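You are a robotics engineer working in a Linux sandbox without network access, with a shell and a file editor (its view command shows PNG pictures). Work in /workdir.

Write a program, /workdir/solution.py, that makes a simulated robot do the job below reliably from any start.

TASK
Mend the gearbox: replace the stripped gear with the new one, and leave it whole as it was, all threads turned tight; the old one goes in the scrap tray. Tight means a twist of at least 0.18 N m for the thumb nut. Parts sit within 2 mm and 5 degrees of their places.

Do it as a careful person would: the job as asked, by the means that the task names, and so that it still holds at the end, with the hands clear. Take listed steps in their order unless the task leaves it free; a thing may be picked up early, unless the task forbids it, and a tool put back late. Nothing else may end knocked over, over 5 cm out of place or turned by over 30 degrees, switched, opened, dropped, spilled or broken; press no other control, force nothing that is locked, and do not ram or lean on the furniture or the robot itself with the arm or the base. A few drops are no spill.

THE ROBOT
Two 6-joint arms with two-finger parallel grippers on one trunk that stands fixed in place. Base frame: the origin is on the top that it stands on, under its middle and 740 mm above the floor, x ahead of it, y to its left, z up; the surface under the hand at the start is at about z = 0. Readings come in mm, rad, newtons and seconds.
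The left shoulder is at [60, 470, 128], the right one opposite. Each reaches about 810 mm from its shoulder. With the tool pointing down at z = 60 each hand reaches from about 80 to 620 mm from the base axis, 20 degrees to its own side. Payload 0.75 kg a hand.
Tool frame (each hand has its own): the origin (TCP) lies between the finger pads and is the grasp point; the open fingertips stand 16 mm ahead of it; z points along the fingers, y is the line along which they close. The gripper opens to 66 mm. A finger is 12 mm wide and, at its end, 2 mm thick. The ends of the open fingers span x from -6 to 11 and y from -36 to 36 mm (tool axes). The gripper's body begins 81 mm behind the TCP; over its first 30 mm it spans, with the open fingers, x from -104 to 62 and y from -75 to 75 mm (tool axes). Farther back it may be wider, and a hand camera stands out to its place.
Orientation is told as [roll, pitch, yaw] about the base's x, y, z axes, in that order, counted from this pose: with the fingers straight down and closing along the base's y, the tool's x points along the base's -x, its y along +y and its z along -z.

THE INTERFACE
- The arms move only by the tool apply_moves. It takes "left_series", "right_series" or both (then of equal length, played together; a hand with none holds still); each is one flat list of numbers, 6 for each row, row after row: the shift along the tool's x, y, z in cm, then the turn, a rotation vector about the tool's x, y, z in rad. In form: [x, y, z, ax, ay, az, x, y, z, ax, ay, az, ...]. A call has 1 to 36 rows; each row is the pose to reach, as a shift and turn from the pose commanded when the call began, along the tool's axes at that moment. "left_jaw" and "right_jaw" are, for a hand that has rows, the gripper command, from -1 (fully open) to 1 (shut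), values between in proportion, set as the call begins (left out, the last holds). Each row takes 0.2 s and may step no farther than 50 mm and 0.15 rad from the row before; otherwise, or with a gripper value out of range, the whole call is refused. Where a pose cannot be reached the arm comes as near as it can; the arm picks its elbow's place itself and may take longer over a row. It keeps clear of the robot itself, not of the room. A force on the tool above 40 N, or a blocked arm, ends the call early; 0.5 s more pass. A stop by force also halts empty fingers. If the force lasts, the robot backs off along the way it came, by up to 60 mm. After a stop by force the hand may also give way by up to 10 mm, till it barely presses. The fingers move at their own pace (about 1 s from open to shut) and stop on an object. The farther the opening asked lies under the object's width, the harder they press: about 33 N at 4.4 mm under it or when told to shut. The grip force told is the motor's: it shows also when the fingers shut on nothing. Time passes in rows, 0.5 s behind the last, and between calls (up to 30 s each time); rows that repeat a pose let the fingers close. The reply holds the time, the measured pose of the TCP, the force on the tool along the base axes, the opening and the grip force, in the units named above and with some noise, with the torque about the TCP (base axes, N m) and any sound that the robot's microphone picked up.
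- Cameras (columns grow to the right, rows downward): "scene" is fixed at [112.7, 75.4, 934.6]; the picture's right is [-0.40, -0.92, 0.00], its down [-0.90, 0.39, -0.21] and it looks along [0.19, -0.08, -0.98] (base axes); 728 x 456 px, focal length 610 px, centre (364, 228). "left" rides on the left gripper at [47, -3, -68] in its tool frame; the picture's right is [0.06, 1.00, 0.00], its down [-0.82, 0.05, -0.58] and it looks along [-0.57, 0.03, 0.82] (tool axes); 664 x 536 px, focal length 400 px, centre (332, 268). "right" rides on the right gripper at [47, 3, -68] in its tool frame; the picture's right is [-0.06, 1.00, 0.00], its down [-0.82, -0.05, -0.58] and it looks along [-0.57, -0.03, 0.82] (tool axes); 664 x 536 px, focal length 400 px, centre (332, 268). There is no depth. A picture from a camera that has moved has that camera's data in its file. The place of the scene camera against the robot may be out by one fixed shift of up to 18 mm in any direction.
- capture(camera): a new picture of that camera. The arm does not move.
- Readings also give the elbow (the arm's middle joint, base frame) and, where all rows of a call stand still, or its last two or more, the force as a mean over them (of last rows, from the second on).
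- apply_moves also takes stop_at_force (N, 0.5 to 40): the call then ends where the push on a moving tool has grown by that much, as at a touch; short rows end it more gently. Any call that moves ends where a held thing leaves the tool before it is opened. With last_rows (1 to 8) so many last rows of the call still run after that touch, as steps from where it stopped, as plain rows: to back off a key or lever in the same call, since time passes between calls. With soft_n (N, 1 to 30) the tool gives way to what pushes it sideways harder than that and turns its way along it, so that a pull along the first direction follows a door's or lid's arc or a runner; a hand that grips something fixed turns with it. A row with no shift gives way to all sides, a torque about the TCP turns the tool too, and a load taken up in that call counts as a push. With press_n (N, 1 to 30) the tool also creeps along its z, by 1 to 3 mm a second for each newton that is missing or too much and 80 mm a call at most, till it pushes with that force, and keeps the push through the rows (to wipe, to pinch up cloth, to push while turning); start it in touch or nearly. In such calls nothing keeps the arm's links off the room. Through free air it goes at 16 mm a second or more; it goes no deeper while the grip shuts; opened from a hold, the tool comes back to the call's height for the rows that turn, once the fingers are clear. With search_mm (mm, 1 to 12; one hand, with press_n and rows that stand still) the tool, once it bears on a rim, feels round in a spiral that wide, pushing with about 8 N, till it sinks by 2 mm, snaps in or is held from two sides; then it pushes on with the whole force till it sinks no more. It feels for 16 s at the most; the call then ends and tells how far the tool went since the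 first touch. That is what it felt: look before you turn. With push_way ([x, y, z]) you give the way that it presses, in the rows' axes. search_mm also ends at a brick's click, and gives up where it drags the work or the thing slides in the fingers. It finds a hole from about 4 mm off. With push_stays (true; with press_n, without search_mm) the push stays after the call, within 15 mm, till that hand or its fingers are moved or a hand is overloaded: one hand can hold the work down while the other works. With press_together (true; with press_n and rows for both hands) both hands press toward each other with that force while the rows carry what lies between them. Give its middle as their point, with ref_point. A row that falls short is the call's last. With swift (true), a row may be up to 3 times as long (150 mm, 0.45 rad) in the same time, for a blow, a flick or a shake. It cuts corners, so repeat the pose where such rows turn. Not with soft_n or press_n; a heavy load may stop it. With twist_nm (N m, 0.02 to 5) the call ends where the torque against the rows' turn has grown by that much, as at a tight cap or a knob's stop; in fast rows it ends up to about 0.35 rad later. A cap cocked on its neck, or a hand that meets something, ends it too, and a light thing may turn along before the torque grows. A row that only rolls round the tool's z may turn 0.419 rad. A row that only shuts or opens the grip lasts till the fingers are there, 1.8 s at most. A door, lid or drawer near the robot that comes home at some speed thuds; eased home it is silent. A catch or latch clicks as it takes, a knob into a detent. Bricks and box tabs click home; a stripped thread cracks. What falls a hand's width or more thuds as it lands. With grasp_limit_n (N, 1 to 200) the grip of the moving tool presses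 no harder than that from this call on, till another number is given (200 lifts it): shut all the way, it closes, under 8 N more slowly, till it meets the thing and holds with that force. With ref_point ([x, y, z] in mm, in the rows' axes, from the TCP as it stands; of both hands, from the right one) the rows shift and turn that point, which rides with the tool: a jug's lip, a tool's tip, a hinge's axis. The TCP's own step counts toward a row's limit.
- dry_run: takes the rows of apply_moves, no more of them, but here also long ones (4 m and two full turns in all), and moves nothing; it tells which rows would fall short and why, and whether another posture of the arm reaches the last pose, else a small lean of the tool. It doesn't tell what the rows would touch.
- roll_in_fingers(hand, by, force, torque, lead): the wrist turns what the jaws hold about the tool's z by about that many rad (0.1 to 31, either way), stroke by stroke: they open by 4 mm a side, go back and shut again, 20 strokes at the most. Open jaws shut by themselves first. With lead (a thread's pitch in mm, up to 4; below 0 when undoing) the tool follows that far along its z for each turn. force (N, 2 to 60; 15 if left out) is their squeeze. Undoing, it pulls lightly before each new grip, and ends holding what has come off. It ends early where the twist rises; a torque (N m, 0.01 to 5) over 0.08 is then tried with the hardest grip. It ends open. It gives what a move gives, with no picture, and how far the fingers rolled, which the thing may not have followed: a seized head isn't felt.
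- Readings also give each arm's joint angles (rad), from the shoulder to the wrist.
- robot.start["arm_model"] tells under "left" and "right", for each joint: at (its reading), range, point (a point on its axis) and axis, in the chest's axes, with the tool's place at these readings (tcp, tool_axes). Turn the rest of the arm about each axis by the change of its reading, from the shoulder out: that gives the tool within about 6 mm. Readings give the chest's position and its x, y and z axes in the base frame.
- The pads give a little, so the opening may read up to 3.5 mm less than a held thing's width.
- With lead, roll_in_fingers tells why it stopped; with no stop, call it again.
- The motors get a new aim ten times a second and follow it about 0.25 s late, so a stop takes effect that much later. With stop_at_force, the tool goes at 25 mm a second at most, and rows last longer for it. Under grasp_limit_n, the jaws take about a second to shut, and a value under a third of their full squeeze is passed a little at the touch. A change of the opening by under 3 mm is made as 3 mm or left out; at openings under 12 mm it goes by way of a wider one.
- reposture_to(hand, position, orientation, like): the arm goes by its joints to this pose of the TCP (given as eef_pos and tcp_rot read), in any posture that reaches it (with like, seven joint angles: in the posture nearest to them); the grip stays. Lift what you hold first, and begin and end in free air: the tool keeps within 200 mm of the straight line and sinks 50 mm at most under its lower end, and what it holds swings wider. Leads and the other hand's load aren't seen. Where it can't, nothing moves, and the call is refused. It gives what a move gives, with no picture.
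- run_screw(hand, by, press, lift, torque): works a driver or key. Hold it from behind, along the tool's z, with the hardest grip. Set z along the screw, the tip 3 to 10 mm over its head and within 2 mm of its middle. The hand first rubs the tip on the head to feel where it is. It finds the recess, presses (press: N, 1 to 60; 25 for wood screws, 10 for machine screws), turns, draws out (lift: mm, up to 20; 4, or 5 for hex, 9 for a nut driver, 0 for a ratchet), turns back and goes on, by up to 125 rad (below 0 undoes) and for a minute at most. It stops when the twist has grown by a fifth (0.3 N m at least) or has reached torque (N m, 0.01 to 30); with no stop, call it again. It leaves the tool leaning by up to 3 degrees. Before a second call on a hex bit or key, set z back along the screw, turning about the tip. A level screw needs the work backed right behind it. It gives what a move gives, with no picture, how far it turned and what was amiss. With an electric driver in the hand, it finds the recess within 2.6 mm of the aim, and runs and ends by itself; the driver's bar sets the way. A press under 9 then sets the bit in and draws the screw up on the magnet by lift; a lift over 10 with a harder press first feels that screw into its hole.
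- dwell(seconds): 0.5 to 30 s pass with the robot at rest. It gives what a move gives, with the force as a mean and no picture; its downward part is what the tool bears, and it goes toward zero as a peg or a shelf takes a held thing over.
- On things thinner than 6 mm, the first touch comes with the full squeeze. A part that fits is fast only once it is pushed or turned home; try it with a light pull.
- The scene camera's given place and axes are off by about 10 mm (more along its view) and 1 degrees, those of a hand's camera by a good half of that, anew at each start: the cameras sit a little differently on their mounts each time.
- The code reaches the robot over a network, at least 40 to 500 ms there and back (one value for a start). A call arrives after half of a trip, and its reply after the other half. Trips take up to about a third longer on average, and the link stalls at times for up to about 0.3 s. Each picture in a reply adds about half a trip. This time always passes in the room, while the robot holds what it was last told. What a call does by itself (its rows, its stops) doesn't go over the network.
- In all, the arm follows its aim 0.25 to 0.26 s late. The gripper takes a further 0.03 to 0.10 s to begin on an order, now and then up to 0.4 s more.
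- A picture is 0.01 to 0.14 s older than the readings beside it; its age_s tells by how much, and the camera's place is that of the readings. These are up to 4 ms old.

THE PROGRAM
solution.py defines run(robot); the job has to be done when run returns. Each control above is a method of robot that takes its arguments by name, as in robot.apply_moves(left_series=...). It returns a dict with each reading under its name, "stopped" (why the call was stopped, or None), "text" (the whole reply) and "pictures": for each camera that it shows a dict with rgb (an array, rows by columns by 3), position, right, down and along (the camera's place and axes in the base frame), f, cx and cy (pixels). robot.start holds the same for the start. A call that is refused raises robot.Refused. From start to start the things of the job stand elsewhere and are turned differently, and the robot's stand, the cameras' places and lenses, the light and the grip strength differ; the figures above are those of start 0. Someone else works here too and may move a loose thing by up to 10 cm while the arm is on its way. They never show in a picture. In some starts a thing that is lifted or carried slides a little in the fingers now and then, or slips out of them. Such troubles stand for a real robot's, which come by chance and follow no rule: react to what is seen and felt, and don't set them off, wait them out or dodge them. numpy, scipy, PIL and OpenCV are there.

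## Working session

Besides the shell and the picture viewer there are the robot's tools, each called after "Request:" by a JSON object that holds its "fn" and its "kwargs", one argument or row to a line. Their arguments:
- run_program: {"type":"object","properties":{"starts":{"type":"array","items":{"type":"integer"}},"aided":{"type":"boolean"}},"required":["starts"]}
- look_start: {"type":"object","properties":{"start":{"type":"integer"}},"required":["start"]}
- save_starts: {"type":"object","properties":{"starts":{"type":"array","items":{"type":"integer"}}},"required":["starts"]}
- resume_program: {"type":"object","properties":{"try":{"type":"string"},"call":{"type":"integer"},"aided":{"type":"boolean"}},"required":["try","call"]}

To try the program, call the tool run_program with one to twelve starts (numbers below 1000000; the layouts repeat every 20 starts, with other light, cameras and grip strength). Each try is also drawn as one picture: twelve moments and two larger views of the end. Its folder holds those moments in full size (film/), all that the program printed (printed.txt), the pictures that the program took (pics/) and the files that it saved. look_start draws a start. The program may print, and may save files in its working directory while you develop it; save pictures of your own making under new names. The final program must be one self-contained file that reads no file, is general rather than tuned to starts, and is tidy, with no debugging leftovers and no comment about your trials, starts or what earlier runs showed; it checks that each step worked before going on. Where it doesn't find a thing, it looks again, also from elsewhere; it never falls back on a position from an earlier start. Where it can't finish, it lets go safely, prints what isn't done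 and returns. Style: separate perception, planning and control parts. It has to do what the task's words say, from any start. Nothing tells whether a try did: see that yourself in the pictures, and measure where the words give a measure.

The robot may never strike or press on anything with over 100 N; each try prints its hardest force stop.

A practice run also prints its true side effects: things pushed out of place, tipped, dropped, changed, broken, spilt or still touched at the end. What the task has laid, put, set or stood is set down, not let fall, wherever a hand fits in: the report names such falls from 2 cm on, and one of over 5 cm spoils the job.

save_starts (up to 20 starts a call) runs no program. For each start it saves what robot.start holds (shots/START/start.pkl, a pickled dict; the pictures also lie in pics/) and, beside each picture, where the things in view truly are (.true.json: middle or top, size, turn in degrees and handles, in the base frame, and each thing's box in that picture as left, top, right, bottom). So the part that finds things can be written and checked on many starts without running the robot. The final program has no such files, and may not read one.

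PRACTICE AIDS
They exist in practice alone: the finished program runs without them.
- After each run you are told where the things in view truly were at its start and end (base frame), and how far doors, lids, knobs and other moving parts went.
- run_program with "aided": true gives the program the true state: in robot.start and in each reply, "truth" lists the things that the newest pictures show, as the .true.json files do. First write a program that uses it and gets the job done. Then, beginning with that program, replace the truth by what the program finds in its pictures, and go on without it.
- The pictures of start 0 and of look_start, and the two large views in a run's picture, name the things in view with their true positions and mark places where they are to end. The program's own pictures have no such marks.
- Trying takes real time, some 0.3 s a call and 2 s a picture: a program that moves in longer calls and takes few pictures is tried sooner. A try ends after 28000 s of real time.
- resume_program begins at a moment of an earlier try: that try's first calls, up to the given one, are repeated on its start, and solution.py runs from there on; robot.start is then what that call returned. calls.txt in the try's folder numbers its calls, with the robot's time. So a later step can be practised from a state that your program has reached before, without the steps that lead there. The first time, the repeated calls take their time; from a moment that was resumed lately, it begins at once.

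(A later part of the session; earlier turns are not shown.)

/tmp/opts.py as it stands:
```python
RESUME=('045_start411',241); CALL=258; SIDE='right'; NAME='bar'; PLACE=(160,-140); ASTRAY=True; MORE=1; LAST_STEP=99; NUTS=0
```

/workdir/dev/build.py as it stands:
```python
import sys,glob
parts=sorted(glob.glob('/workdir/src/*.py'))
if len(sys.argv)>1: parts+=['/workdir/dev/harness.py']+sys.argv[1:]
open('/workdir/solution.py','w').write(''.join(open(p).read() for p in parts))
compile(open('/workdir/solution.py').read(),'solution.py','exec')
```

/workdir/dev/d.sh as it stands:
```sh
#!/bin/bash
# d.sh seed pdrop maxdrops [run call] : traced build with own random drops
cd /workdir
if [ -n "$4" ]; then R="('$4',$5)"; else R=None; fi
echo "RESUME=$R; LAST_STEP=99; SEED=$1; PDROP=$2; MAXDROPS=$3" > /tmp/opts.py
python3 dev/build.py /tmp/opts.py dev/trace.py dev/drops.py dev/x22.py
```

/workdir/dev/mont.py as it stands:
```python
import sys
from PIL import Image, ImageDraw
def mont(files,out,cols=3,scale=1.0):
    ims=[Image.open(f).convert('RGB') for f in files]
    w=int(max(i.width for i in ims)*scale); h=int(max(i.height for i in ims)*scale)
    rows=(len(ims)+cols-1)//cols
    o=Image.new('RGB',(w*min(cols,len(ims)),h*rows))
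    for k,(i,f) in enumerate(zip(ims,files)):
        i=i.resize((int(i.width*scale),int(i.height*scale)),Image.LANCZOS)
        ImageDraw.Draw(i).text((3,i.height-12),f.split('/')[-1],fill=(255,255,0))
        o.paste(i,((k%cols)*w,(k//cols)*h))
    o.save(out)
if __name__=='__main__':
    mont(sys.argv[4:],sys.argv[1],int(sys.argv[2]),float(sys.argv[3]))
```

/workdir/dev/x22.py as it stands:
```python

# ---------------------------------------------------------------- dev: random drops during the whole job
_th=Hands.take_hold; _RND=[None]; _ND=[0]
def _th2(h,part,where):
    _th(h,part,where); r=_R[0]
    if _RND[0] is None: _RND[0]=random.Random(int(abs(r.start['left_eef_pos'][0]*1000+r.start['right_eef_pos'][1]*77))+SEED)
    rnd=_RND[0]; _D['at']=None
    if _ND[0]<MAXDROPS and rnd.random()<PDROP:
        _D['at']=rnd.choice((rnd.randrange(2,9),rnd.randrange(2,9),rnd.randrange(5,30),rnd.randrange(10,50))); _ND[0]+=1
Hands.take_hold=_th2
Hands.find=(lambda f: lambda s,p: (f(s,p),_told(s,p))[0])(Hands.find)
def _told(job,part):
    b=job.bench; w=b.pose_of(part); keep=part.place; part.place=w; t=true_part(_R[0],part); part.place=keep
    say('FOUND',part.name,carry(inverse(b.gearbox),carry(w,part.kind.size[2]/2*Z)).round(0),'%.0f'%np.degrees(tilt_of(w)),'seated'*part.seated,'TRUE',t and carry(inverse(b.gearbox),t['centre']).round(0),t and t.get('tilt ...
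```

View /tmp/m.png

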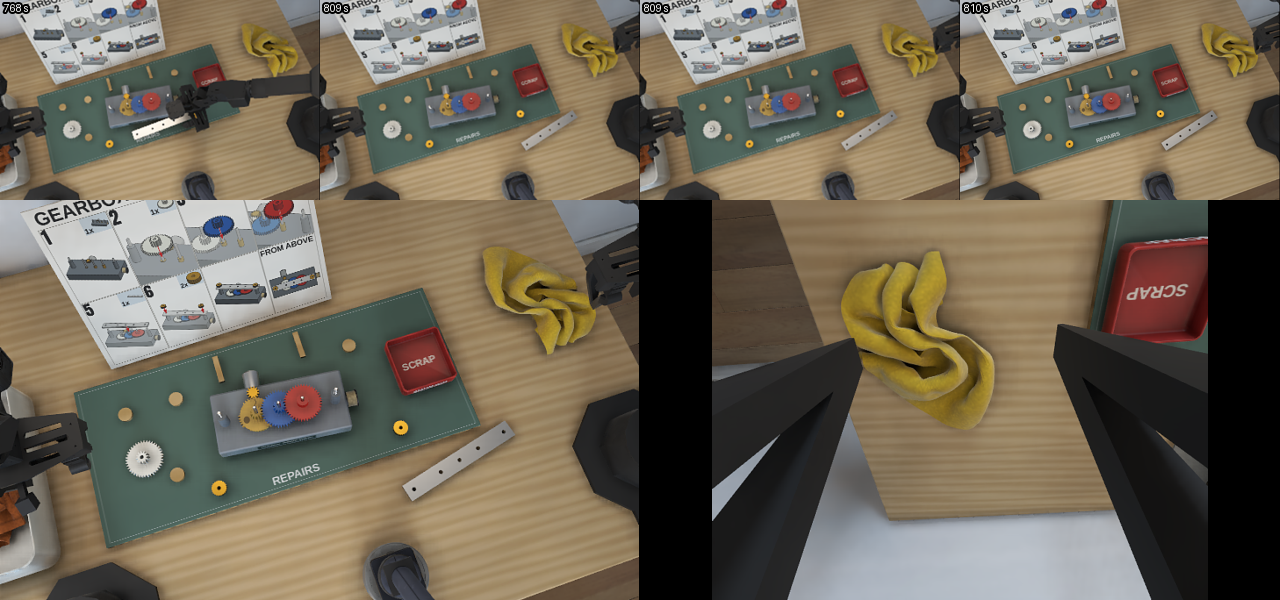

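```bash
cd /workdir; cp -r src dev/old/src_055; dev/d.sh 7 0.25 3
```

```text
(no output)
```

Request:
{"fn": "run_program", "kwargs": {
  "starts": [532,533,534,535,536,537,538,539,520,521,523,529],
  "aided": true
}}

```text
start 532: the program ran to its end; ended at 1467 s after 873 calls; force stops 0; side effects: none; picture: runs/055_start532/film.png
truly, at the start (base frame, mm): gearbox housing middle [324.0, 47.0, 58.0], turned -84.0 degrees; new gear middle [313.0, 368.0, 20.0], turned -75.0 degrees; blue gear middle [307.0, 55.0, 65.0], turned -84.0 degrees; red gear middle [311.0, 16.0, 73.0], turned -84.0 degrees; bridge bar middle [307.0, 55.0, 89.0], turned -84.0 degrees; thumb nut middle [297.0, 149.0, 100.0], turned -84.0 degrees; thumb nut middle [317.0, -38.0, 100.0], turned -84.0 degrees; stripped gear middle [303.0, 94.0, 57.0], turned -84.0 degrees; scrap top [384.0, -170.0, 14.0], turned -87.0 degrees; repair board middle [371.0, 97.0, 9.0], turned -87.0 degrees; scrap tray middle [384.0, -170.0, 23.0], turned -87.0 degrees; gearbox leaflet middle [639.0, 118.0, 133.0], turned -90.0 degrees; duster middle [425.0, -421.0, 16.0], its own corners [[347.0, -471.0, 1.0], [319.0, -394.0, 10.0], [513.0, -411.0, 1.0], [427.0, -510.0, 4.0]], 30% lying open
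truly, at the end (base frame, mm): gearbox housing middle [325.0, 47.0, 58.0], turned -84.0 degrees; new gear middle [303.0, 94.0, 57.0], turned -141.0 degrees; blue gear middle [307.0, 56.0, 65.0], turned -87.0 degrees; red gear middle [311.0, 16.0, 73.0], turned -42.0 degrees; bridge bar middle [308.0, 55.0, 89.0], turned -84.0 degrees; thumb nut middle [297.0, 149.0, 100.0], turned -173.0 degrees; thumb nut middle [317.0, -38.0, 100.0], turned -120.0 degrees; stripped gear middle [383.0, -171.0, 24.0], turned -116.0 degrees; scrap top [384.0, -170.0, 14.0], turned -87.0 degrees; duster middle [425.0, -421.0, 16.0], its own corners [[347.0, -471.0, 1.0], [319.0, -394.0, 10.0], [513.0, -411.0, 1.0], [427.0, -510.0, 4.0]], 30% lying open; scrap tray middle [384.0, -170.0, 23.0], turned -87.0 degrees; orange club t-shirt middle [400.0, 613.0, 39.0], its own corners (two of the hem, then the upper outer ends) [[404.0, 694.0, 6.0], [423.0, 618.0, 5.0], [301.0, 597.0, 5.0], [473.0, 674.0, 7.0]], the middle of its top edge [347.0, 521.0, 6.0], 17% lying open; laundry tub middle [390.0, 622.0, 45.0], turned -180.0 degrees; repair board middle [372.0, 97.0, 9.0], turned -87.0 degrees
Setback: the part slipped out of the fingers.
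Setback: the part slipped out of the fingers.
Setback: the part slipped out of the fingers.
Setback: the left nut has been moved.
The left nut is tight: it took 0.29 N m.
The right nut is tight: it took 0.29 N m.
real 2073 s

start 533: the program ran to its end; ended at 1588 s after 867 calls; force stops 0; side effects: none; picture: runs/055_start533/film.png
truly, at the start (base frame, mm): gearbox housing middle [303.0, 25.0, 58.0], turned -91.0 degrees; new gear middle [284.0, 361.0, 20.0], turned 14.0 degrees; blue gear middle [286.0, 35.0, 65.0], turned -91.0 degrees; red gear middle [286.0, -4.0, 73.0], turned -91.0 degrees; bridge bar middle [286.0, 35.0, 89.0], turned -91.0 degrees; thumb nut middle [287.0, 129.0, 100.0], turned -91.0 degrees; thumb nut middle [285.0, -59.0, 100.0], turned -91.0 degrees; stripped gear middle [287.0, 74.0, 57.0], turned -91.0 degrees; scrap top [331.0, -174.0, 14.0], turned -87.0 degrees; scrap tray middle [331.0, -174.0, 23.0], turned -87.0 degrees; repair board middle [316.0, 94.0, 9.0], turned -87.0 degrees; gearbox leaflet middle [606.0, 87.0, 133.0], turned -93.0 degrees; duster middle [375.0, -421.0, 16.0], its own corners [[297.0, -471.0, 1.0], [269.0, -394.0, 10.0], [463.0, -411.0, 1.0], [377.0, -510.0, 4.0]], 30% lying open
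truly, at the end (base frame, mm): gearbox housing middle [303.0, 25.0, 58.0], turned -91.0 degrees; new gear middle [287.0, 74.0, 57.0], turned -53.0 degrees; blue gear middle [286.0, 35.0, 65.0], turned -98.0 degrees; red gear middle [286.0, -5.0, 73.0], turned -93.0 degrees; bridge bar middle [286.0, 34.0, 89.0], turned -90.0 degrees; thumb nut middle [287.0, 129.0, 100.0], turned -8.0 degrees; thumb nut middle [285.0, -59.0, 100.0], turned -119.0 degrees; stripped gear middle [332.0, -173.0, 24.0], turned -116.0 degrees; scrap top [331.0, -174.0, 14.0], turned -87.0 degrees; duster middle [375.0, -421.0, 16.0], its own corners [[297.0, -471.0, 1.0], [269.0, -394.0, 10.0], [463.0, -411.0, 1.0], [377.0, -510.0, 4.0]], 30% lying open; scrap tray middle [331.0, -174.0, 23.0], turned -87.0 degrees; orange club t-shirt middle [350.0, 613.0, 39.0], its own corners (two of the hem, then the upper outer ends) [[354.0, 694.0, 6.0], [373.0, 618.0, 5.0], [251.0, 597.0, 5.0], [423.0, 674.0, 7.0]], the middle of its top edge [297.0, 521.0, 6.0], 17% lying open; laundry tub middle [340.0, 622.0, 45.0], turned -180.0 degrees; repair board middle [316.0, 94.0, 9.0], turned -87.0 degrees
Setback: the part slipped out of the fingers.
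Setback: the part slipped out of the fingers.
Setback: the part slipped out of the fingers.
Setback: the bar is not where it was.
The left nut is tight: it took 0.32 N m.
The right nut is tight: it took 0.27 N m.
real 2236 s

start 534: the program ran to its end; ended at 1926 s after 914 calls; force stops 0; side effects: none; picture: runs/055_start534/film.png
truly, at the start (base frame, mm): gearbox housing middle [334.0, 0.0, 58.0], turned -77.0 degrees; new gear middle [348.0, 266.0, 20.0], turned 136.0 degrees; blue gear middle [316.0, 6.0, 65.0], turned -77.0 degrees; red gear middle [325.0, -32.0, 73.0], turned -77.0 degrees; bridge bar middle [316.0, 6.0, 89.0], turned -77.0 degrees; thumb nut middle [295.0, 98.0, 100.0], turned -77.0 degrees; thumb nut middle [337.0, -85.0, 100.0], turned -77.0 degrees; stripped gear middle [307.0, 44.0, 57.0], turned -77.0 degrees; scrap top [373.0, -234.0, 14.0], turned -89.0 degrees; repair board middle [368.0, 34.0, 9.0], turned -89.0 degrees; scrap tray middle [373.0, -234.0, 23.0], turned -89.0 degrees; gearbox leaflet middle [643.0, 41.0, 133.0], turned -85.0 degrees; duster middle [425.0, -521.0, 16.0], its own corners [[347.0, -571.0, 1.0], [319.0, -494.0, 10.0], [513.0, -511.0, 1.0], [427.0, -610.0, 4.0]], 30% lying open
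truly, at the end (base frame, mm): gearbox housing middle [335.0, 0.0, 58.0], turned -77.0 degrees; new gear middle [308.0, 44.0, 57.0], turned 105.0 degrees; blue gear middle [316.0, 6.0, 65.0], turned -81.0 degrees; red gear middle [325.0, -32.0, 73.0], turned -80.0 degrees; bridge bar middle [317.0, 6.0, 89.0], turned -77.0 degrees; thumb nut middle [295.0, 98.0, 100.0], turned -148.0 degrees; thumb nut middle [337.0, -85.0, 100.0], turned -143.0 degrees; stripped gear middle [373.0, -233.0, 24.0], turned -120.0 degrees; scrap top [373.0, -233.0, 14.0], turned -89.0 degrees; orange club t-shirt middle [400.0, 513.0, 39.0], its own corners (two of the hem, then the upper outer ends) [[404.0, 594.0, 6.0], [423.0, 518.0, 5.0], [301.0, 497.0, 5.0], [473.0, 574.0, 7.0]], the middle of its top edge [347.0, 421.0, 6.0], 17% lying open; scrap tray middle [373.0, -233.0, 23.0], turned -89.0 degrees; laundry tub middle [390.0, 522.0, 45.0], turned -180.0 degrees; duster middle [425.0, -521.0, 16.0], its own corners [[347.0, -571.0, 1.0], [319.0, -494.0, 10.0], [513.0, -511.0, 1.0], [427.0, -610.0, 4.0]], 30% lying open; repair board middle [368.0, 35.0, 9.0], turned -89.0 degrees
Setback: the part slipped out of the fingers.
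Setback: the part slipped out of the fingers.
Setback: the part slipped out of the fingers.
Setback: the part slipped out of the fingers.
The left nut is tight: it took 0.29 N m.
The right nut is tight: it took 0.31 N m.
real 2498 s

start 535: the program ran to its end; ended at 1391 s after 764 calls; force stops 0; side effects: none; picture: runs/055_start535/film.png
truly, at the start (base frame, mm): gearbox housing middle [395.0, -9.0, 58.0], turned -117.0 degrees; new gear middle [336.0, 261.0, 20.0], turned 65.0 degrees; blue gear middle [385.0, 8.0, 65.0], turned -117.0 degrees; red gear middle [367.0, -27.0, 73.0], turned -117.0 degrees; bridge bar middle [385.0, 8.0, 89.0], turned -117.0 degrees; thumb nut middle [427.0, 92.0, 100.0], turned -117.0 degrees; thumb nut middle [342.0, -76.0, 100.0], turned -117.0 degrees; stripped gear middle [402.0, 42.0, 57.0], turned -117.0 degrees; scrap top [369.0, -223.0, 14.0], turned -89.0 degrees; repair board middle [365.0, 45.0, 9.0], turned -89.0 degrees; scrap tray middle [369.0, -223.0, 23.0], turned -89.0 degrees; gearbox leaflet middle [655.0, 61.0, 133.0], turned -87.0 degrees; duster middle [424.0, -471.0, 16.0], its own corners [[346.0, -521.0, 1.0], [319.0, -445.0, 10.0], [513.0, -461.0, 1.0], [427.0, -560.0, 4.0]], 30% lying open
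truly, at the end (base frame, mm): gearbox housing middle [395.0, -8.0, 58.0], turned -116.0 degrees; new gear middle [402.0, 43.0, 57.0], turned -6.0 degrees; blue gear middle [384.0, 8.0, 65.0], turned -119.0 degrees; red gear middle [367.0, -27.0, 73.0], turned -119.0 degrees; bridge bar middle [384.0, 8.0, 89.0], turned -116.0 degrees; thumb nut middle [426.0, 92.0, 100.0], turned 68.0 degrees; thumb nut middle [342.0, -76.0, 100.0], turned -167.0 degrees; stripped gear middle [371.0, -222.0, 24.0], turned -91.0 degrees; scrap top [369.0, -223.0, 14.0], turned -89.0 degrees; scrap tray middle [369.0, -223.0, 23.0], turned -89.0 degrees; duster middle [424.0, -471.0, 16.0], its own corners [[346.0, -521.0, 1.0], [319.0, -445.0, 10.0], [513.0, -461.0, 1.0], [427.0, -560.0, 4.0]], 30% lying open; orange club t-shirt middle [400.0, 563.0, 39.0], its own corners (two of the hem, then the upper outer ends) [[405.0, 644.0, 6.0], [423.0, 568.0, 5.0], [302.0, 547.0, 5.0], [473.0, 624.0, 7.0]], the middle of its top edge [348.0, 471.0, 6.0], 17% lying open; laundry tub middle [390.0, 572.0, 45.0], turned 180.0 degrees; repair board middle [365.0, 45.0, 9.0], turned -89.0 degrees
The left nut is tight: it took 0.27 N m.
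The right nut is tight: it took 0.32 N m.
real 1915 s

start 536: the program ran to its end; ended at 1644 s after 835 calls; force stops 0; side effects: none; picture: runs/055_start536/film.png
truly, at the start (base frame, mm): gearbox housing middle [380.0, 24.0, 58.0], turned -80.0 degrees; new gear middle [339.0, 280.0, 20.0], turned 79.0 degrees; blue gear middle [362.0, 31.0, 65.0], turned -80.0 degrees; red gear middle [369.0, -7.0, 73.0], turned -80.0 degrees; bridge bar middle [362.0, 31.0, 89.0], turned -80.0 degrees; thumb nut middle [346.0, 124.0, 100.0], turned -80.0 degrees; thumb nut middle [379.0, -61.0, 100.0], turned -80.0 degrees; stripped gear middle [356.0, 70.0, 57.0], turned -80.0 degrees; scrap top [384.0, -208.0, 14.0], turned -88.0 degrees; scrap tray middle [384.0, -208.0, 23.0], turned -88.0 degrees; repair board middle [375.0, 59.0, 9.0], turned -88.0 degrees; gearbox leaflet middle [643.0, 36.0, 133.0], turned -91.0 degrees; duster middle [424.0, -471.0, 16.0], its own corners [[346.0, -521.0, 1.0], [319.0, -445.0, 10.0], [513.0, -461.0, 1.0], [427.0, -560.0, 4.0]], 30% lying open
truly, at the end (base frame, mm): gearbox housing middle [381.0, 24.0, 58.0], turned -80.0 degrees; new gear middle [356.0, 70.0, 57.0], turned 44.0 degrees; blue gear middle [363.0, 31.0, 65.0], turned -61.0 degrees; red gear middle [369.0, -8.0, 73.0], turned -29.0 degrees; bridge bar middle [362.0, 31.0, 89.0], turned -80.0 degrees; thumb nut middle [346.0, 123.0, 100.0], turned -138.0 degrees; thumb nut middle [379.0, -62.0, 100.0], turned -88.0 degrees; stripped gear middle [384.0, -208.0, 24.0], turned -115.0 degrees; scrap top [385.0, -208.0, 14.0], turned -88.0 degrees; duster middle [424.0, -471.0, 16.0], its own corners [[346.0, -521.0, 1.0], [319.0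, -445.0, 10.0], [513.0, -461.0, 1.0], [427.0, -560.0, 4.0]], 30% lying open; scrap tray middle [385.0, -208.0, 23.0], turned -88.0 degrees; orange club t-shirt middle [400.0, 563.0, 39.0], its own corners (two of the hem, then the upper outer ends) [[405.0, 644.0, 6.0], [423.0, 568.0, 5.0], [302.0, 547.0, 5.0], [473.0, 624.0, 7.0]], the middle of its top edge [348.0, 471.0, 6.0], 17% lying open; laundry tub middle [390.0, 572.0, 45.0], turned 180.0 degrees; repair board middle [375.0, 59.0, 9.0], turned -88.0 degrees
Setback: the part slipped out of the fingers.
Setback: the part slipped out of the fingers.
Setback: the part slipped out of the fingers.
The left nut is tight: it took 0.30 N m.
The right nut is tight: it took 0.31 N m.
real 2263 s

start 537: the program ran to its end; ended at 1627 s after 902 calls; force stops 0; side effects: none; picture: runs/055_start537/film.png
truly, at the start (base frame, mm): gearbox housing middle [351.0, 30.0, 58.0], turned -108.0 degrees; new gear middle [225.0, 221.0, 20.0], turned 151.0 degrees; blue gear middle [338.0, 45.0, 65.0], turned -108.0 degrees; red gear middle [326.0, 8.0, 73.0], turned -108.0 degrees; bridge bar middle [338.0, 45.0, 89.0], turned -108.0 degrees; thumb nut middle [367.0, 134.0, 100.0], turned -108.0 degrees; thumb nut middle [309.0, -44.0, 100.0], turned -108.0 degrees; stripped gear middle [350.0, 82.0, 57.0], turned -108.0 degrees; scrap top [377.0, -195.0, 14.0], turned -87.0 degrees; scrap tray middle [377.0, -195.0, 23.0], turned -87.0 degrees; repair board middle [361.0, 73.0, 9.0], turned -87.0 degrees; gearbox leaflet middle [651.0, 5.0, 133.0], turned -85.0 degrees; duster middle [424.0, -471.0, 16.0], its own corners [[346.0, -521.0, 1.0], [319.0, -445.0, 10.0], [513.0, -461.0, 1.0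], [427.0, -560.0, 4.0]], 30% lying open
truly, at the end (base frame, mm): gearbox housing middle [351.0, 30.0, 58.0], turned -108.0 degrees; new gear middle [350.0, 82.0, 57.0], turned 43.0 degrees; blue gear middle [338.0, 44.0, 65.0], turned -79.0 degrees; red gear middle [326.0, 8.0, 73.0], turned -115.0 degrees; bridge bar middle [337.0, 44.0, 89.0], turned -108.0 degrees; thumb nut middle [367.0, 134.0, 100.0], turned 135.0 degrees; thumb nut middle [309.0, -45.0, 100.0], turned 157.0 degrees; stripped gear middle [377.0, -195.0, 24.0], turned -106.0 degrees; scrap top [377.0, -195.0, 14.0], turned -87.0 degrees; duster middle [424.0, -471.0, 16.0], its own corners [[346.0, -521.0, 1.0], [319.0, -445.0, 10.0], [513.0, -461.0, 1.0], [427.0, -560.0, 4.0]], 30% lying open; orange club t-shirt middle [400.0, 563.0, 39.0], its own corners (two of the hem, then the upper outer ends) [[405.0, 644.0, 6.0], [423.0, 568.0, 5.0], [302.0, 547.0, 5.0], [473.0, 624.0, 7.0]], the middle of its top edge [348.0, 471.0, 6.0], 17% lying open; scrap tray middle [377.0, -195.0, 23.0], turned -87.0 degrees; laundry tub middle [390.0, 572.0, 45.0], turned 180.0 degrees; repair board middle [361.0, 72.0, 9.0], turned -87.0 degrees
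Setback: the part slipped out of the fingers.
Setback: the blue gear has been moved.
The left nut is tight: it took 0.31 N m.
Setback: the part slipped out of the fingers.
Setback: the part slipped out of the fingers.
Setback: the part slipped out of the fingers.
The right nut is tight: it took 0.28 N m.
real 2273 s

start 538: the program ran to its end; ended at 4466 s after 1501 calls; force stops 0; side effects: gb nut on the floor; picture: runs/055_start538/film.png
truly, at the start (base frame, mm): gearbox housing middle [320.0, -91.0, 58.0], turned -99.0 degrees; new gear middle [255.0, 206.0, 23.0], turned -28.0 degrees; blue gear middle [305.0, -78.0, 65.0], turned -99.0 degrees; red gear middle [299.0, -117.0, 73.0], turned -99.0 degrees; bridge bar middle [305.0, -78.0, 89.0], turned -99.0 degrees; thumb nut middle [320.0, 15.0, 100.0], turned -99.0 degrees; thumb nut middle [291.0, -171.0, 100.0], turned -99.0 degrees; stripped gear middle [312.0, -40.0, 57.0], turned -99.0 degrees; scrap top [332.0, -291.0, 14.0], turned -89.0 degrees; repair board middle [328.0, -23.0, 9.0], turned -89.0 degrees; scrap tray middle [332.0, -291.0, 23.0], turned -89.0 degrees; gearbox leaflet middle [602.0, -86.0, 133.0], turned -92.0 degrees
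truly, at the end (base frame, mm): gearbox housing middle [320.0, -90.0, 58.0], turned -99.0 degrees; new gear middle [312.0, -40.0, 57.0], turned -83.0 degrees; blue gear middle [305.0, -78.0, 65.0], turned 114.0 degrees; red gear middle [299.0, -117.0, 73.0], turned -102.0 degrees; bridge bar middle [305.0, -78.0, 89.0], turned -99.0 degrees; thumb nut middle [320.0, 15.0, 100.0], turned -148.0 degrees; stripped gear middle [333.0, -290.0, 24.0], turned -158.0 degrees; scrap top [333.0, -290.0, 14.0], turned -89.0 degrees; orange club t-shirt middle [350.0, 463.0, 39.0], its own corners (two of the hem, then the upper outer ends) [[354.0, 544.0, 6.0], [373.0, 468.0, 5.0], [251.0, 447.0, 5.0], [423.0, 524.0, 7.0]], the middle of its top edge [297.0, 371.0, 6.0], 17% lying open; scrap tray middle [333.0, -290.0, 23.0], turned -89.0 degrees; laundry tub middle [340.0, 472.0, 45.0], turned -180.0 degrees; duster middle [375.0, -571.0, 16.0], its own corners [[297.0, -621.0, 1.0], [269.0, -544.0, 10.0], [463.0, -561.0, 1.0], [377.0, -660.0, 4.0]], 30% lying open
Setback: the part slipped out of the fingers.
The left nut is tight: it took 0.29 N m.
Setback: the part slipped out of the fingers.
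Setback: the right nut is not to be seen.
Setback: the right nut is not to be seen.
Setback: the right nut is not to be seen.
Setback: the right nut is not to be seen.
Setback: the right nut is not where it was.
Setback: the right nut is not where it was.
Setback: the right nut is not where it was.
Setback: the right nut is not where it was.
Setback: the right nut is not where it was.
Not done: fit the right nut
real 5622 s

start 539: the program ran to its end; ended at 1609 s after 887 calls; force stops 0; side effects: none; picture: runs/055_start539/film.png
truly, at the start (base frame, mm): gearbox housing middle [379.0, 74.0, 58.0], turned -91.0 degrees; new gear middle [304.0, 260.0, 27.0], turned -88.0 degrees; blue gear middle [363.0, 84.0, 65.0], turned -91.0 degrees; red gear middle [362.0, 45.0, 73.0], turned -91.0 degrees; bridge bar middle [363.0, 84.0, 89.0], turned -91.0 degrees; thumb nut middle [366.0, 178.0, 100.0], turned -91.0 degrees; thumb nut middle [361.0, -10.0, 100.0], turned -91.0 degrees; stripped gear middle [364.0, 123.0, 57.0], turned -91.0 degrees; scrap top [380.0, -196.0, 14.0], turned -88.0 degrees; repair board middle [371.0, 72.0, 9.0], turned -88.0 degrees; scrap tray middle [380.0, -196.0, 23.0], turned -88.0 degrees; gearbox leaflet middle [646.0, 90.0, 133.0], turned -89.0 degrees; duster middle [424.0, -421.0, 16.0], its own corners [[346.0, -471.0, 1.0], [319.0, -395.0, 10.0], [513.0, -411.0, 1.0], [427.0, -510.0, 4.0]], 30% lying open
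truly, at the end (base frame, mm): gearbox housing middle [380.0, 74.0, 58.0], turned -91.0 degrees; new gear middle [365.0, 123.0, 57.0], turned -137.0 degrees; blue gear middle [364.0, 85.0, 65.0], turned -14.0 degrees; red gear middle [363.0, 45.0, 73.0], turned -94.0 degrees; bridge bar middle [364.0, 84.0, 89.0], turned -92.0 degrees; thumb nut middle [366.0, 178.0, 100.0], turned 174.0 degrees; thumb nut middle [361.0, -10.0, 100.0], turned -112.0 degrees; stripped gear middle [381.0, -196.0, 24.0], turned -115.0 degrees; scrap top [381.0, -196.0, 14.0], turned -88.0 degrees; duster middle [424.0, -421.0, 16.0], its own corners [[346.0, -471.0, 1.0], [319.0, -395.0, 10.0], [513.0, -411.0, 1.0], [427.0, -510.0, 4.0]], 30% lying open; scrap tray middle [381.0, -196.0, 23.0], turned -88.0 degrees; orange club t-shirt middle [400.0, 613.0, 39.0], its own corners (two of the hem, then the upper outer ends) [[405.0, 694.0, 6.0], [423.0, 618.0, 5.0], [302.0, 597.0, 5.0], [473.0, 674.0, 7.0]], the middle of its top edge [348.0, 521.0, 6.0], 17% lying open; laundry tub middle [390.0, 622.0, 45.0], turned 180.0 degrees; repair board middle [371.0, 72.0, 9.0], turned -88.0 degrees
Setback: the part slipped out of the fingers.
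Setback: the part slipped out of the fingers.
Setback: the part slipped out of the fingers.
Setback: the part slipped out of the fingers.
The left nut is tight: it took 0.28 N m.
The right nut is tight: it took 0.28 N m.
real 2246 s

start 520: the program ran to its end; ended at 2064 s after 902 calls; force stops 0; side effects: none; picture: runs/055_start520/film.png
truly, at the start (base frame, mm): gearbox housing middle [326.0, 35.0, 58.0], turned -100.0 degrees; new gear middle [167.0, 261.0, 16.0], turned -119.0 degrees; blue gear middle [312.0, 48.0, 65.0], turned -100.0 degrees; red gear middle [305.0, 10.0, 73.0], turned -100.0 degrees; bridge bar middle [312.0, 48.0, 89.0], turned -100.0 degrees; thumb nut middle [328.0, 141.0, 100.0], turned -100.0 degrees; thumb nut middle [296.0, -45.0, 100.0], turned -100.0 degrees; stripped gear middle [318.0, 86.0, 57.0], turned -100.0 degrees; scrap top [324.0, -168.0, 14.0], turned -90.0 degrees; scrap tray middle [324.0, -168.0, 23.0], turned -90.0 degrees; repair board middle [325.0, 100.0, 9.0], turned -90.0 degrees; gearbox leaflet middle [581.0, 70.0, 133.0], turned -89.0 degrees; duster middle [374.0, -421.0, 16.0], its own corners [[296.0, -471.0, 1.0], [269.0, -395.0, 10.0], [463.0, -411.0, 1.0], [377.0, -510.0, 4.0]], 30% lying open
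truly, at the end (base frame, mm): gearbox housing middle [326.0, 35.0, 58.0], turned -100.0 degrees; new gear middle [318.0, 87.0, 57.0], turned -129.0 degrees; blue gear middle [312.0, 48.0, 65.0], turned -89.0 degrees; red gear middle [305.0, 9.0, 73.0], turned -80.0 degrees; bridge bar middle [311.0, 48.0, 89.0], turned -100.0 degrees; thumb nut middle [327.0, 141.0, 100.0], turned 164.0 degrees; thumb nut middle [295.0, -45.0, 100.0], turned -152.0 degrees; stripped gear middle [326.0, -168.0, 24.0], turned -147.0 degrees; scrap top [324.0, -167.0, 14.0], turned -90.0 degrees; duster middle [374.0, -421.0, 16.0], its own corners [[296.0, -471.0, 1.0], [269.0, -395.0, 10.0], [463.0, -411.0, 1.0], [377.0, -510.0, 4.0]], 30% lying open; scrap tray middle [324.0, -167.0, 23.0], turned -90.0 degrees; orange club t-shirt middle [350.0, 613.0, 39.0], its own corners (two of the hem, then the upper outer ends) [[355.0, 694.0, 6.0], [373.0, 618.0, 5.0], [252.0, 597.0, 5.0], [423.0, 674.0, 7.0]], the middle of its top edge [298.0, 521.0, 6.0], 17% lying open; laundry tub middle [340.0, 622.0, 45.0], turned 180.0 degrees; repair board middle [325.0, 100.0, 9.0], turned -90.0 degrees
Setback: the part slipped out of the fingers.
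Setback: the part slipped out of the fingers.
Setback: the part slipped out of the fingers.
The left nut is tight: it took 0.33 N m.
The right nut is tight: it took 0.31 N m.
real 2803 s

start 521: the program ran to its end; ended at 1590 s after 875 calls; force stops 0; side effects: none; picture: runs/055_start521/film.png
truly, at the start (base frame, mm): gearbox housing middle [319.0, 55.0, 58.0], turned -81.0 degrees; new gear middle [339.0, 263.0, 20.0], turned -61.0 degrees; blue gear middle [301.0, 63.0, 65.0], turned -81.0 degrees; red gear middle [307.0, 24.0, 73.0], turned -81.0 degrees; bridge bar middle [301.0, 63.0, 89.0], turned -81.0 degrees; thumb nut middle [285.0, 155.0, 100.0], turned -81.0 degrees; thumb nut middle [316.0, -30.0, 100.0], turned -81.0 degrees; stripped gear middle [294.0, 101.0, 57.0], turned -81.0 degrees; scrap top [368.0, -200.0, 14.0], turned -88.0 degrees; scrap tray middle [368.0, -200.0, 23.0], turned -88.0 degrees; repair board middle [360.0, 68.0, 9.0], turned -88.0 degrees; gearbox leaflet middle [647.0, 22.0, 133.0], turned -83.0 degrees; duster middle [425.0, -471.0, 16.0], its own corners [[347.0, -521.0, 1.0], [319.0, -444.0, 10.0], [513.0, -461.0, 1.0], [427.0, -560.0, 4.0]], 30% lying open
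truly, at the end (base frame, mm): gearbox housing middle [319.0, 56.0, 58.0], turned -81.0 degrees; new gear middle [294.0, 102.0, 57.0], turned -97.0 degrees; blue gear middle [301.0, 63.0, 65.0], turned -97.0 degrees; red gear middle [307.0, 24.0, 73.0], turned -92.0 degrees; bridge bar middle [301.0, 63.0, 89.0], turned -80.0 degrees; thumb nut middle [285.0, 156.0, 100.0], turned -159.0 degrees; thumb nut middle [316.0, -30.0, 100.0], turned -147.0 degrees; stripped gear middle [368.0, -200.0, 24.0], turned -111.0 degrees; scrap top [368.0, -200.0, 14.0], turned -88.0 degrees; duster middle [425.0, -471.0, 16.0], its own corners [[347.0, -521.0, 1.0], [319.0, -444.0, 10.0], [513.0, -461.0, 1.0], [427.0, -560.0, 4.0]], 30% lying open; scrap tray middle [368.0, -200.0, 23.0], turned -88.0 degrees; orange club t-shirt middle [400.0, 563.0, 39.0], its own corners (two of the hem, then the upper outer ends) [[404.0, 644.0, 6.0], [423.0, 568.0, 5.0], [301.0, 547.0, 5.0], [473.0, 624.0, 7.0]], the middle of its top edge [347.0, 471.0, 6.0], 17% lying open; laundry tub middle [390.0, 572.0, 45.0], turned -180.0 degrees; repair board middle [360.0, 68.0, 9.0], turned -88.0 degrees
Setback: the part slipped out of the fingers.
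Setback: the part slipped out of the fingers.
Setback: the blue gear is not where it was.
Setback: the part slipped out of the fingers.
The left nut is tight: it took 0.27 N m.
The right nut is tight: it took 0.31 N m.
real 2327 s

start 523: the program ran to its end; ended at 1434 s after 802 calls; force stops 0; side effects: none; picture: runs/055_start523/film.png
truly, at the start (base frame, mm): gearbox housing middle [342.0, 49.0, 58.0], turned -95.0 degrees; new gear middle [215.0, 221.0, 16.0], turned 95.0 degrees; blue gear middle [326.0, 61.0, 65.0], turned -95.0 degrees; red gear middle [323.0, 22.0, 73.0], turned -95.0 degrees; bridge bar middle [326.0, 61.0, 89.0], turned -95.0 degrees; thumb nut middle [334.0, 154.0, 100.0], turned -95.0 degrees; thumb nut middle [319.0, -33.0, 100.0], turned -95.0 degrees; stripped gear middle [330.0, 100.0, 57.0], turned -95.0 degrees; scrap top [375.0, -218.0, 14.0], turned -90.0 degrees; repair board middle [375.0, 50.0, 9.0], turned -90.0 degrees; scrap tray middle [375.0, -218.0, 23.0], turned -90.0 degrees; gearbox leaflet middle [658.0, 15.0, 133.0], turned -87.0 degrees
truly, at the end (base frame, mm): gearbox housing middle [342.0, 50.0, 58.0], turned -95.0 degrees; new gear middle [330.0, 99.0, 57.0], turned 68.0 degrees; blue gear middle [327.0, 61.0, 65.0], turned -142.0 degrees; red gear middle [323.0, 22.0, 73.0], turned -98.0 degrees; bridge bar middle [327.0, 60.0, 89.0], turned -95.0 degrees; thumb nut middle [334.0, 155.0, 100.0], turned 76.0 degrees; thumb nut middle [319.0, -33.0, 100.0], turned -139.0 degrees; stripped gear middle [377.0, -218.0, 24.0], turned -92.0 degrees; scrap top [375.0, -218.0, 14.0], turned -90.0 degrees; duster middle [424.0, -471.0, 16.0], its own corners [[346.0,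 -521.0, 1.0], [319.0, -445.0, 10.0], [513.0, -461.0, 1.0], [427.0, -560.0, 4.0]], 30% lying open; scrap tray middle [375.0, -218.0, 23.0], turned -90.0 degrees; orange club t-shirt middle [400.0, 563.0, 39.0], its own corners (two of the hem, then the upper outer ends) [[405.0, 644.0, 6.0], [423.0, 568.0, 5.0], [302.0, 547.0, 5.0], [473.0, 624.0, 7.0]], the middle of its top edge [348.0, 471.0, 6.0], 17% lying open; laundry tub middle [390.0, 572.0, 45.0], turned 180.0 degrees; repair board middle [375.0, 50.0, 9.0], turned -90.0 degrees
Setback: the part slipped out of the fingers.
Setback: the part slipped out of the fingers.
The left nut is tight: it took 0.27 N m.
The right nut is tight: it took 0.27 N m.
real 2078 s

start 529: the program ran to its end; ended at 1485 s after 892 calls; force stops 0; side effects: none; picture: runs/055_start529/film.png
truly, at the start (base frame, mm): gearbox housing middle [324.0, -116.0, 58.0], turned -115.0 degrees; new gear middle [286.0, 163.0, 20.0], turned 17.0 degrees; blue gear middle [313.0, -100.0, 65.0], turned -115.0 degrees; red gear middle [297.0, -136.0, 73.0], turned -115.0 degrees; bridge bar middle [313.0, -100.0, 89.0], turned -115.0 degrees; thumb nut middle [352.0, -15.0, 100.0], turned -115.0 degrees; thumb nut middle [273.0, -186.0, 100.0], turned -115.0 degrees; stripped gear middle [329.0, -65.0, 57.0], turned -115.0 degrees; scrap top [329.0, -344.0, 14.0], turned -89.0 degrees; orange club t-shirt middle [350.0, 463.0, 39.0], its own corners (two of the hem, then the upper outer ends) [[355.0, 544.0, 6.0], [373.0, 468.0, 5.0], [252.0, 447.0, 5.0], [423.0, 524.0, 7.0]], the middle of its top edge [298.0, 371.0, 6.0], 17% lying open; laundry tub middle [340.0, 472.0, 45.0], turned 180.0 degrees;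 scrap tray middle [329.0, -344.0, 23.0], turned -89.0 degrees; repair board middle [325.0, -76.0, 9.0], turned -89.0 degrees; duster middle [374.0, -571.0, 16.0], its own corners [[296.0, -621.0, 1.0], [269.0, -545.0, 10.0], [463.0, -561.0, 1.0], [377.0, -660.0, 4.0]], 30% lying open
truly, at the end (base frame, mm): gearbox housing middle [324.0, -116.0, 58.0], turned -115.0 degrees; new gear middle [329.0, -65.0, 57.0], turned -1.0 degrees; blue gear middle [313.0, -100.0, 65.0], turned -118.0 degrees; red gear middle [297.0, -136.0, 73.0], turned -118.0 degrees; bridge bar middle [313.0, -100.0, 89.0], turned -115.0 degrees; thumb nut middle [352.0, -15.0, 100.0], turned -43.0 degrees; thumb nut middle [274.0, -186.0, 100.0], turned -153.0 degrees; stripped gear middle [330.0, -344.0, 24.0], turned -157.0 degrees; scrap top [329.0, -344.0, 14.0], turned -89.0 degrees; scrap tray middle [329.0, -344.0, 23.0], turned -89.0 degrees; laundry tub middle [340.0, 472.0, 45.0], turned 180.0 degrees; duster middle [374.0, -571.0, 16.0], its own corners [[296.0, -621.0, 1.0], [269.0, -545.0, 10.0], [463.0, -561.0, 1.0], [377.0, -660.0, 4.0]], 30% lying open; repair board middle [325.0, -76.0, 9.0], turned -89.0 degrees
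Setback: the part slipped out of the fingers.
Setback: the part slipped out of the fingers.
Setback: the part slipped out of the fingers.
The left nut is tight: it took 0.31 N m.
The right nut is tight: it took 0.31 N m.
real 2069 s
```

```bash
cd /workdir; grep -E "DROP|FOUND|!!|choose_res|choose_push|examine|== STEP 12" runs/055_start538/trace.txt | cut -c1-150 | tail -62 | awk '/examine/{printf "%s%s%s%s; ",$1,$7,$8,$9; next}{print}'; grep -c push_out runs/055_start*/trace.txt | tr '\n' ' '
```

```text
#1060[344.8-306.2; #1068[347.3-309.2; #1074 t2917 !! find the right nut is not to be seen
#1082[331.9-284.9; #1088[343.1-275.6; #1095[343.9-305.2; #1104[313.75.6113.1]; #1111[318.416.5101.4]; #1118[324.28.189.4]; #1128[330.737.886.9]; #1135[347.6-277.9; #1142[329.5-285.3; #1151[345.7-306.7; #1162[312.430.5108.2]; #1174[323.68.995.2]; #1180[331.2-3.683.4]; #1197[348.5-44.452.; #1205[349.3-47.256.3]; #1217 t3423 !! find the right nut is not to be seen
#1225[312.90.5104.1]; #1232[344.4-276.6; #1239[307.2-293.1; #1248[313.76.6112.3]; #1255[321.722.695.6]; #1265[330.39.781.5]; #1272[329.9-285.5; #1279[321.3-279.9; #1288[340.2-285.; #1294[355.2-284.6; #1303[310.7-287.6; #1312[308.938.8112.8]; #1333[348.8-46.650.1]; #1341[347.4-47.58.2]; #1351[297.-292.3; #1357[346.4-308.; #1366[385.3-501.3; #1372 t4002 FOUND right nut [406. 150.  18.] 79  TRUE [  944. -2120.  -727.] 90
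#1372 t4002   choose_rescue right nut = right [ 8.7  0.  11.4]
#1375 t4020 !! pick_up the right nut is not where it was
#1384[387.9-498.5; #1390[359.7-525.6; #1397 t4089 FOUND right nut [453. 137.  22.] 105  TRUE [  944. -2120.  -727.] 90
#1397 t4089   choose_rescue right nut = right [-8.2  0.   5.3]
#1400 t4105 !! pick_up the right nut is not where it was
#1409[359.4-519.6; #1415 t4145 FOUND right nut [460. 119.  25.] 82  TRUE [  944. -2120.  -727.] 90
#1415 t4145   choose_rescue right nut = right [-8.7  0.  11.4]
#1418 t4159 !! pick_up the right nut is not where it was
#1427[358.4-520.4; #1433 t4203 FOUND right nut [405. 152.  17.] 81  TRUE [  944. -2120.  -727.] 90
#1433 t4203   choose_rescue right nut = right [-9.  0.  9.]
#1436 t4216 !! pick_up the right nut is not where it was
#1445[387.7-499.1; #1451[357.5-525.3; #1458[329.6-293.6; #1467[384.8-499.1; #1473[348.2-306.7; #1480[330.4-296.1; #1489[361.2-522.9; #1495 t4444 FOUND right nut [405. 152.  19.] 83  TRUE [  944. -2120.  -727.] 90
#1495 t4444   choose_rescue right nut = right [-8.2  0.   5.3]
#1498 t4456 !! pick_up the right nut is not where it was
runs/055_start520/trace.txt:0 runs/055_start521/trace.txt:0 runs/055_start523/trace.txt:0 runs/055_start529/trace.txt:0 runs/055_start532/trace.txt:0 runs/055_start533/trace.txt:0 runs/055_start534/trace.txt:0 runs/055_start535/trace.txt:0 runs/055_start536/trace.txt:0 runs/055_start537/trace.txt:0 runs/055_start538/trace.txt:0 runs/055_start539/trace.txt:0 
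```

```bash
cd /workdir; grep -E "DROP|FOUND|!!|== STEP 1[12]" runs/055_start538/trace.txt | cut -c1-150 | head -12; grep -E "rate_part|see_astray" runs/055_start538/trace.txt | grep -E "^#(1372|1375|1397|1400) " | cut -c1-170; R=runs/055_start538; python3 dev/mont.py /tmp/m.png 3 0.6 $R/i_1368.jpg $R/i_1370.jpg $R/i_1372.jpg; for r in runs/055_start*; do echo -n "${r: -3}: "; grep -E "DROP|FOUND" $r/trace.txt | head -12 | awk '/DROP/{printf " D:%s",$4} /FOUND/{printf "(found)"}'; grep -cE "hand_over|tip_down" $r/trace.txt; done
```

```text
#129 t270 DROP left nut from [-124.  -83.  125.]
#129 t270 !! lay_aside the part slipped out of the fingers
#144 t310 FOUND left nut [-124.  -84.   19.] 0  TRUE [-124.  -82.   17.] 0
#481 t911 == STEP 11 put_in left nut CK
#607 t1126 == STEP 12 put_in right nut CK
#622 t1157 DROP right nut from [121.  -8. 124.]
#622 t1157 !! fit_on the part slipped out of the fingers
#780 t1796 !! find the right nut is not to be seen
#926 t2391 !! find the right nut is not to be seen
#1074 t2917 !! find the right nut is not to be seen
#1217 t3423 !! find the right nut is not to be seen
#1372 t4002 FOUND right nut [406. 150.  18.] 79  TRUE [  944. -2120.  -727.] 90
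#1372 t4002   rate_part  right nut [ 385. -496.   17.]  = 0.03 [ 386.2 -495.3   16.7] [0.71 n178 c2 d(-0.4 -1.4 0.1|-1.5 0.2)]
#1372 t4002   rate_part  right nut [ 385. -496.   17.]  = 0.09 [ 385.3 -495.3   17.3] [0.73 n176 c0 d(0.4 -0.7 -0.3|-0.7 -0.3)]
#1372 t4002   rate_part  right nut [ 385. -496.   17.]  = -0.73 [ 385.  -496.1   17.1] [0.48 n128 c0 d(0.1 0.0 0.1|-0.1 0.7)]
#1372 t4002   see_astray  right nut [ 389.9 -505.9   21. ] = True
#1375 t4020   rate_part  right nut [ 385. -496.   17.]  = -0.36 [ 387.1 -494.    21.2] [0.59 n176 c3 d(4.2 -2.8 0.3|-5.3 -2.5)]
#1397 t4089   rate_part  right nut [ 373.  -550.7   24.2]  = 0.06 [ 373.2 -551.4   23.2] [0.72 n167 c1 d(-1.2 -0.2 -0.4|-1.0 -0.1)]
#1397 t4089   rate_part  right nut [ 373.  -550.7   24.2]  = 0.18 [ 374.5 -551.7   24.4] [0.75 n145 c2 d(-0.3 0.6 -1.7|0.9 -0.9)]
#1397 t4089   rate_part  right nut [ 373.  -550.7   24.2]  = -0.87 [ 372.5 -550.7   23.7] [0.44 n155 c0 d(-0.4 -0.3 0.4|-0.0 0.5)]
#1397 t4089   see_astray  right nut [ 367.4 -532.4   18.5] = True
#1400 t4105   rate_part  right nut [ 373.  -550.7   24.2]  = -0.28 [ 367.  -548.6   23.9] [0.62 n157 c7 d(1.1 -3.4 5.2|-4.7 8.6)]
520:  D:stripped(found) D:stripped(found) D:blue(found)0
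521:  D:bar(found) D:stripped(found)(found) D:blue(found)0
523:  D:left(found) D:blue(found)0
529:  D:left(found) D:left(found) D:new(found)0
532:  D:red D:new(found) D:blue(found)0
533:  D:left(found) D:left(found) D:bar(found)(found)1
534:  D:right(found) D:red(found) D:stripped(found)0
535: 0
536:  D:left(found) D:red(found) D:blue(found)0
537:  D:blue(found)(found) D:right(found) D:right(found)1
538:  D:left(found) D:right(found)(found)(found)(found)(found)0
539:  D:right(found) D:bar(found) D:bar(found)(found)0
```

View /tmp/m.png

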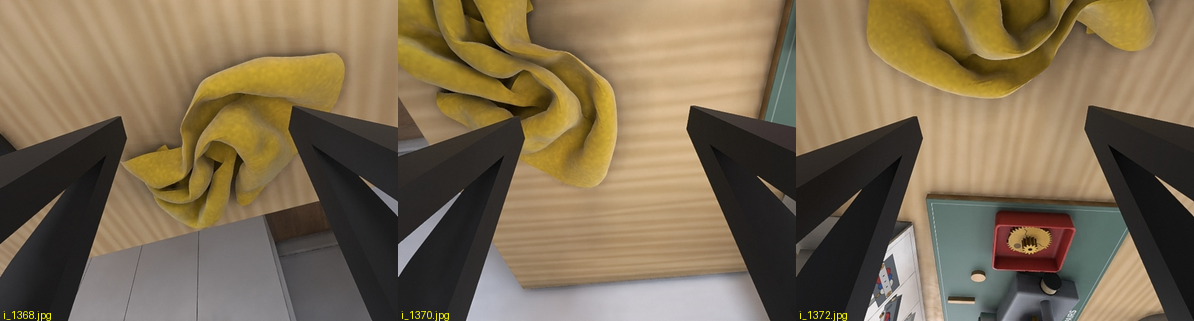

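```bash
cd /workdir; cat > /tmp/g.py <<'E'
import re,glob
out=[]
for f in sorted(glob.glob('runs/04[4-7]_start*/trace.txt')+glob.glob('runs/05*_start*/trace.txt')):
    L=open(f).read().split('\n')
    for i,l in enumerate(L):
        if 'see_astray' in l and l.endswith('True'):
            s=[float(re.search(r'= (-?[\d.]+)',x)[1]) for x in L[i-3:i] if 'rate_part' in x]
            m=re.search(r'FOUND (.*?) \[(.*?)\].*TRUE \[(.*?)\]',L[i+1])
            err=sum((float(a)-float(b))**2 for a,b in zip(m[2].split(),m[3].split()))**.5 if m else -1
            out.append((sum(sorted(s)[-2:]),sorted(s)[::-1],f.split('/')[1],l.split('see_astray')[1].split('[')[0].strip(),round(err)))
print(len(out))
for o in sorted(out)[:16]: print('%.2f'%o[0],*o[1:])
E
python3 /tmp/g.py
```

```text
105
0.12 [0.09, 0.03, -0.73] 055_start538 right nut 2449
0.13 [0.12, 0.01, -0.1] 044_start412 right nut 1860
0.16 [0.13, 0.03, -0.69] 055_start538 right nut 2451
0.18 [0.11, 0.07, -0.23] 044_start416 new gear 359
0.22 [0.2, 0.02, -0.12] 055_start538 right nut 2411
0.24 [0.18, 0.06, -0.87] 055_start538 right nut 2428
0.33 [0.21, 0.12, -0.71] 055_start538 right nut 2451
0.50 [0.26, 0.24, 0.24] 045_start407 left nut 3
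0.58 [0.3, 0.28, 0.26] 045_start407 left nut 3
0.64 [0.35, 0.29, 0.03] 044_start419 left nut 10
0.64 [0.35, 0.29, 0.22] 045_start407 left nut 3
0.66 [0.45, 0.21, -0.1] 044_start419 left nut 10
0.75 [0.44, 0.31, 0.08] 044_start419 left nut 10
0.85 [0.46, 0.39, 0.38] 055_start538 left nut 3
0.95 [0.55, 0.4, 0.36] 044_start413 right nut 3
1.01 [0.51, 0.5, 0.48] 045_start404 stripped gear 4
```

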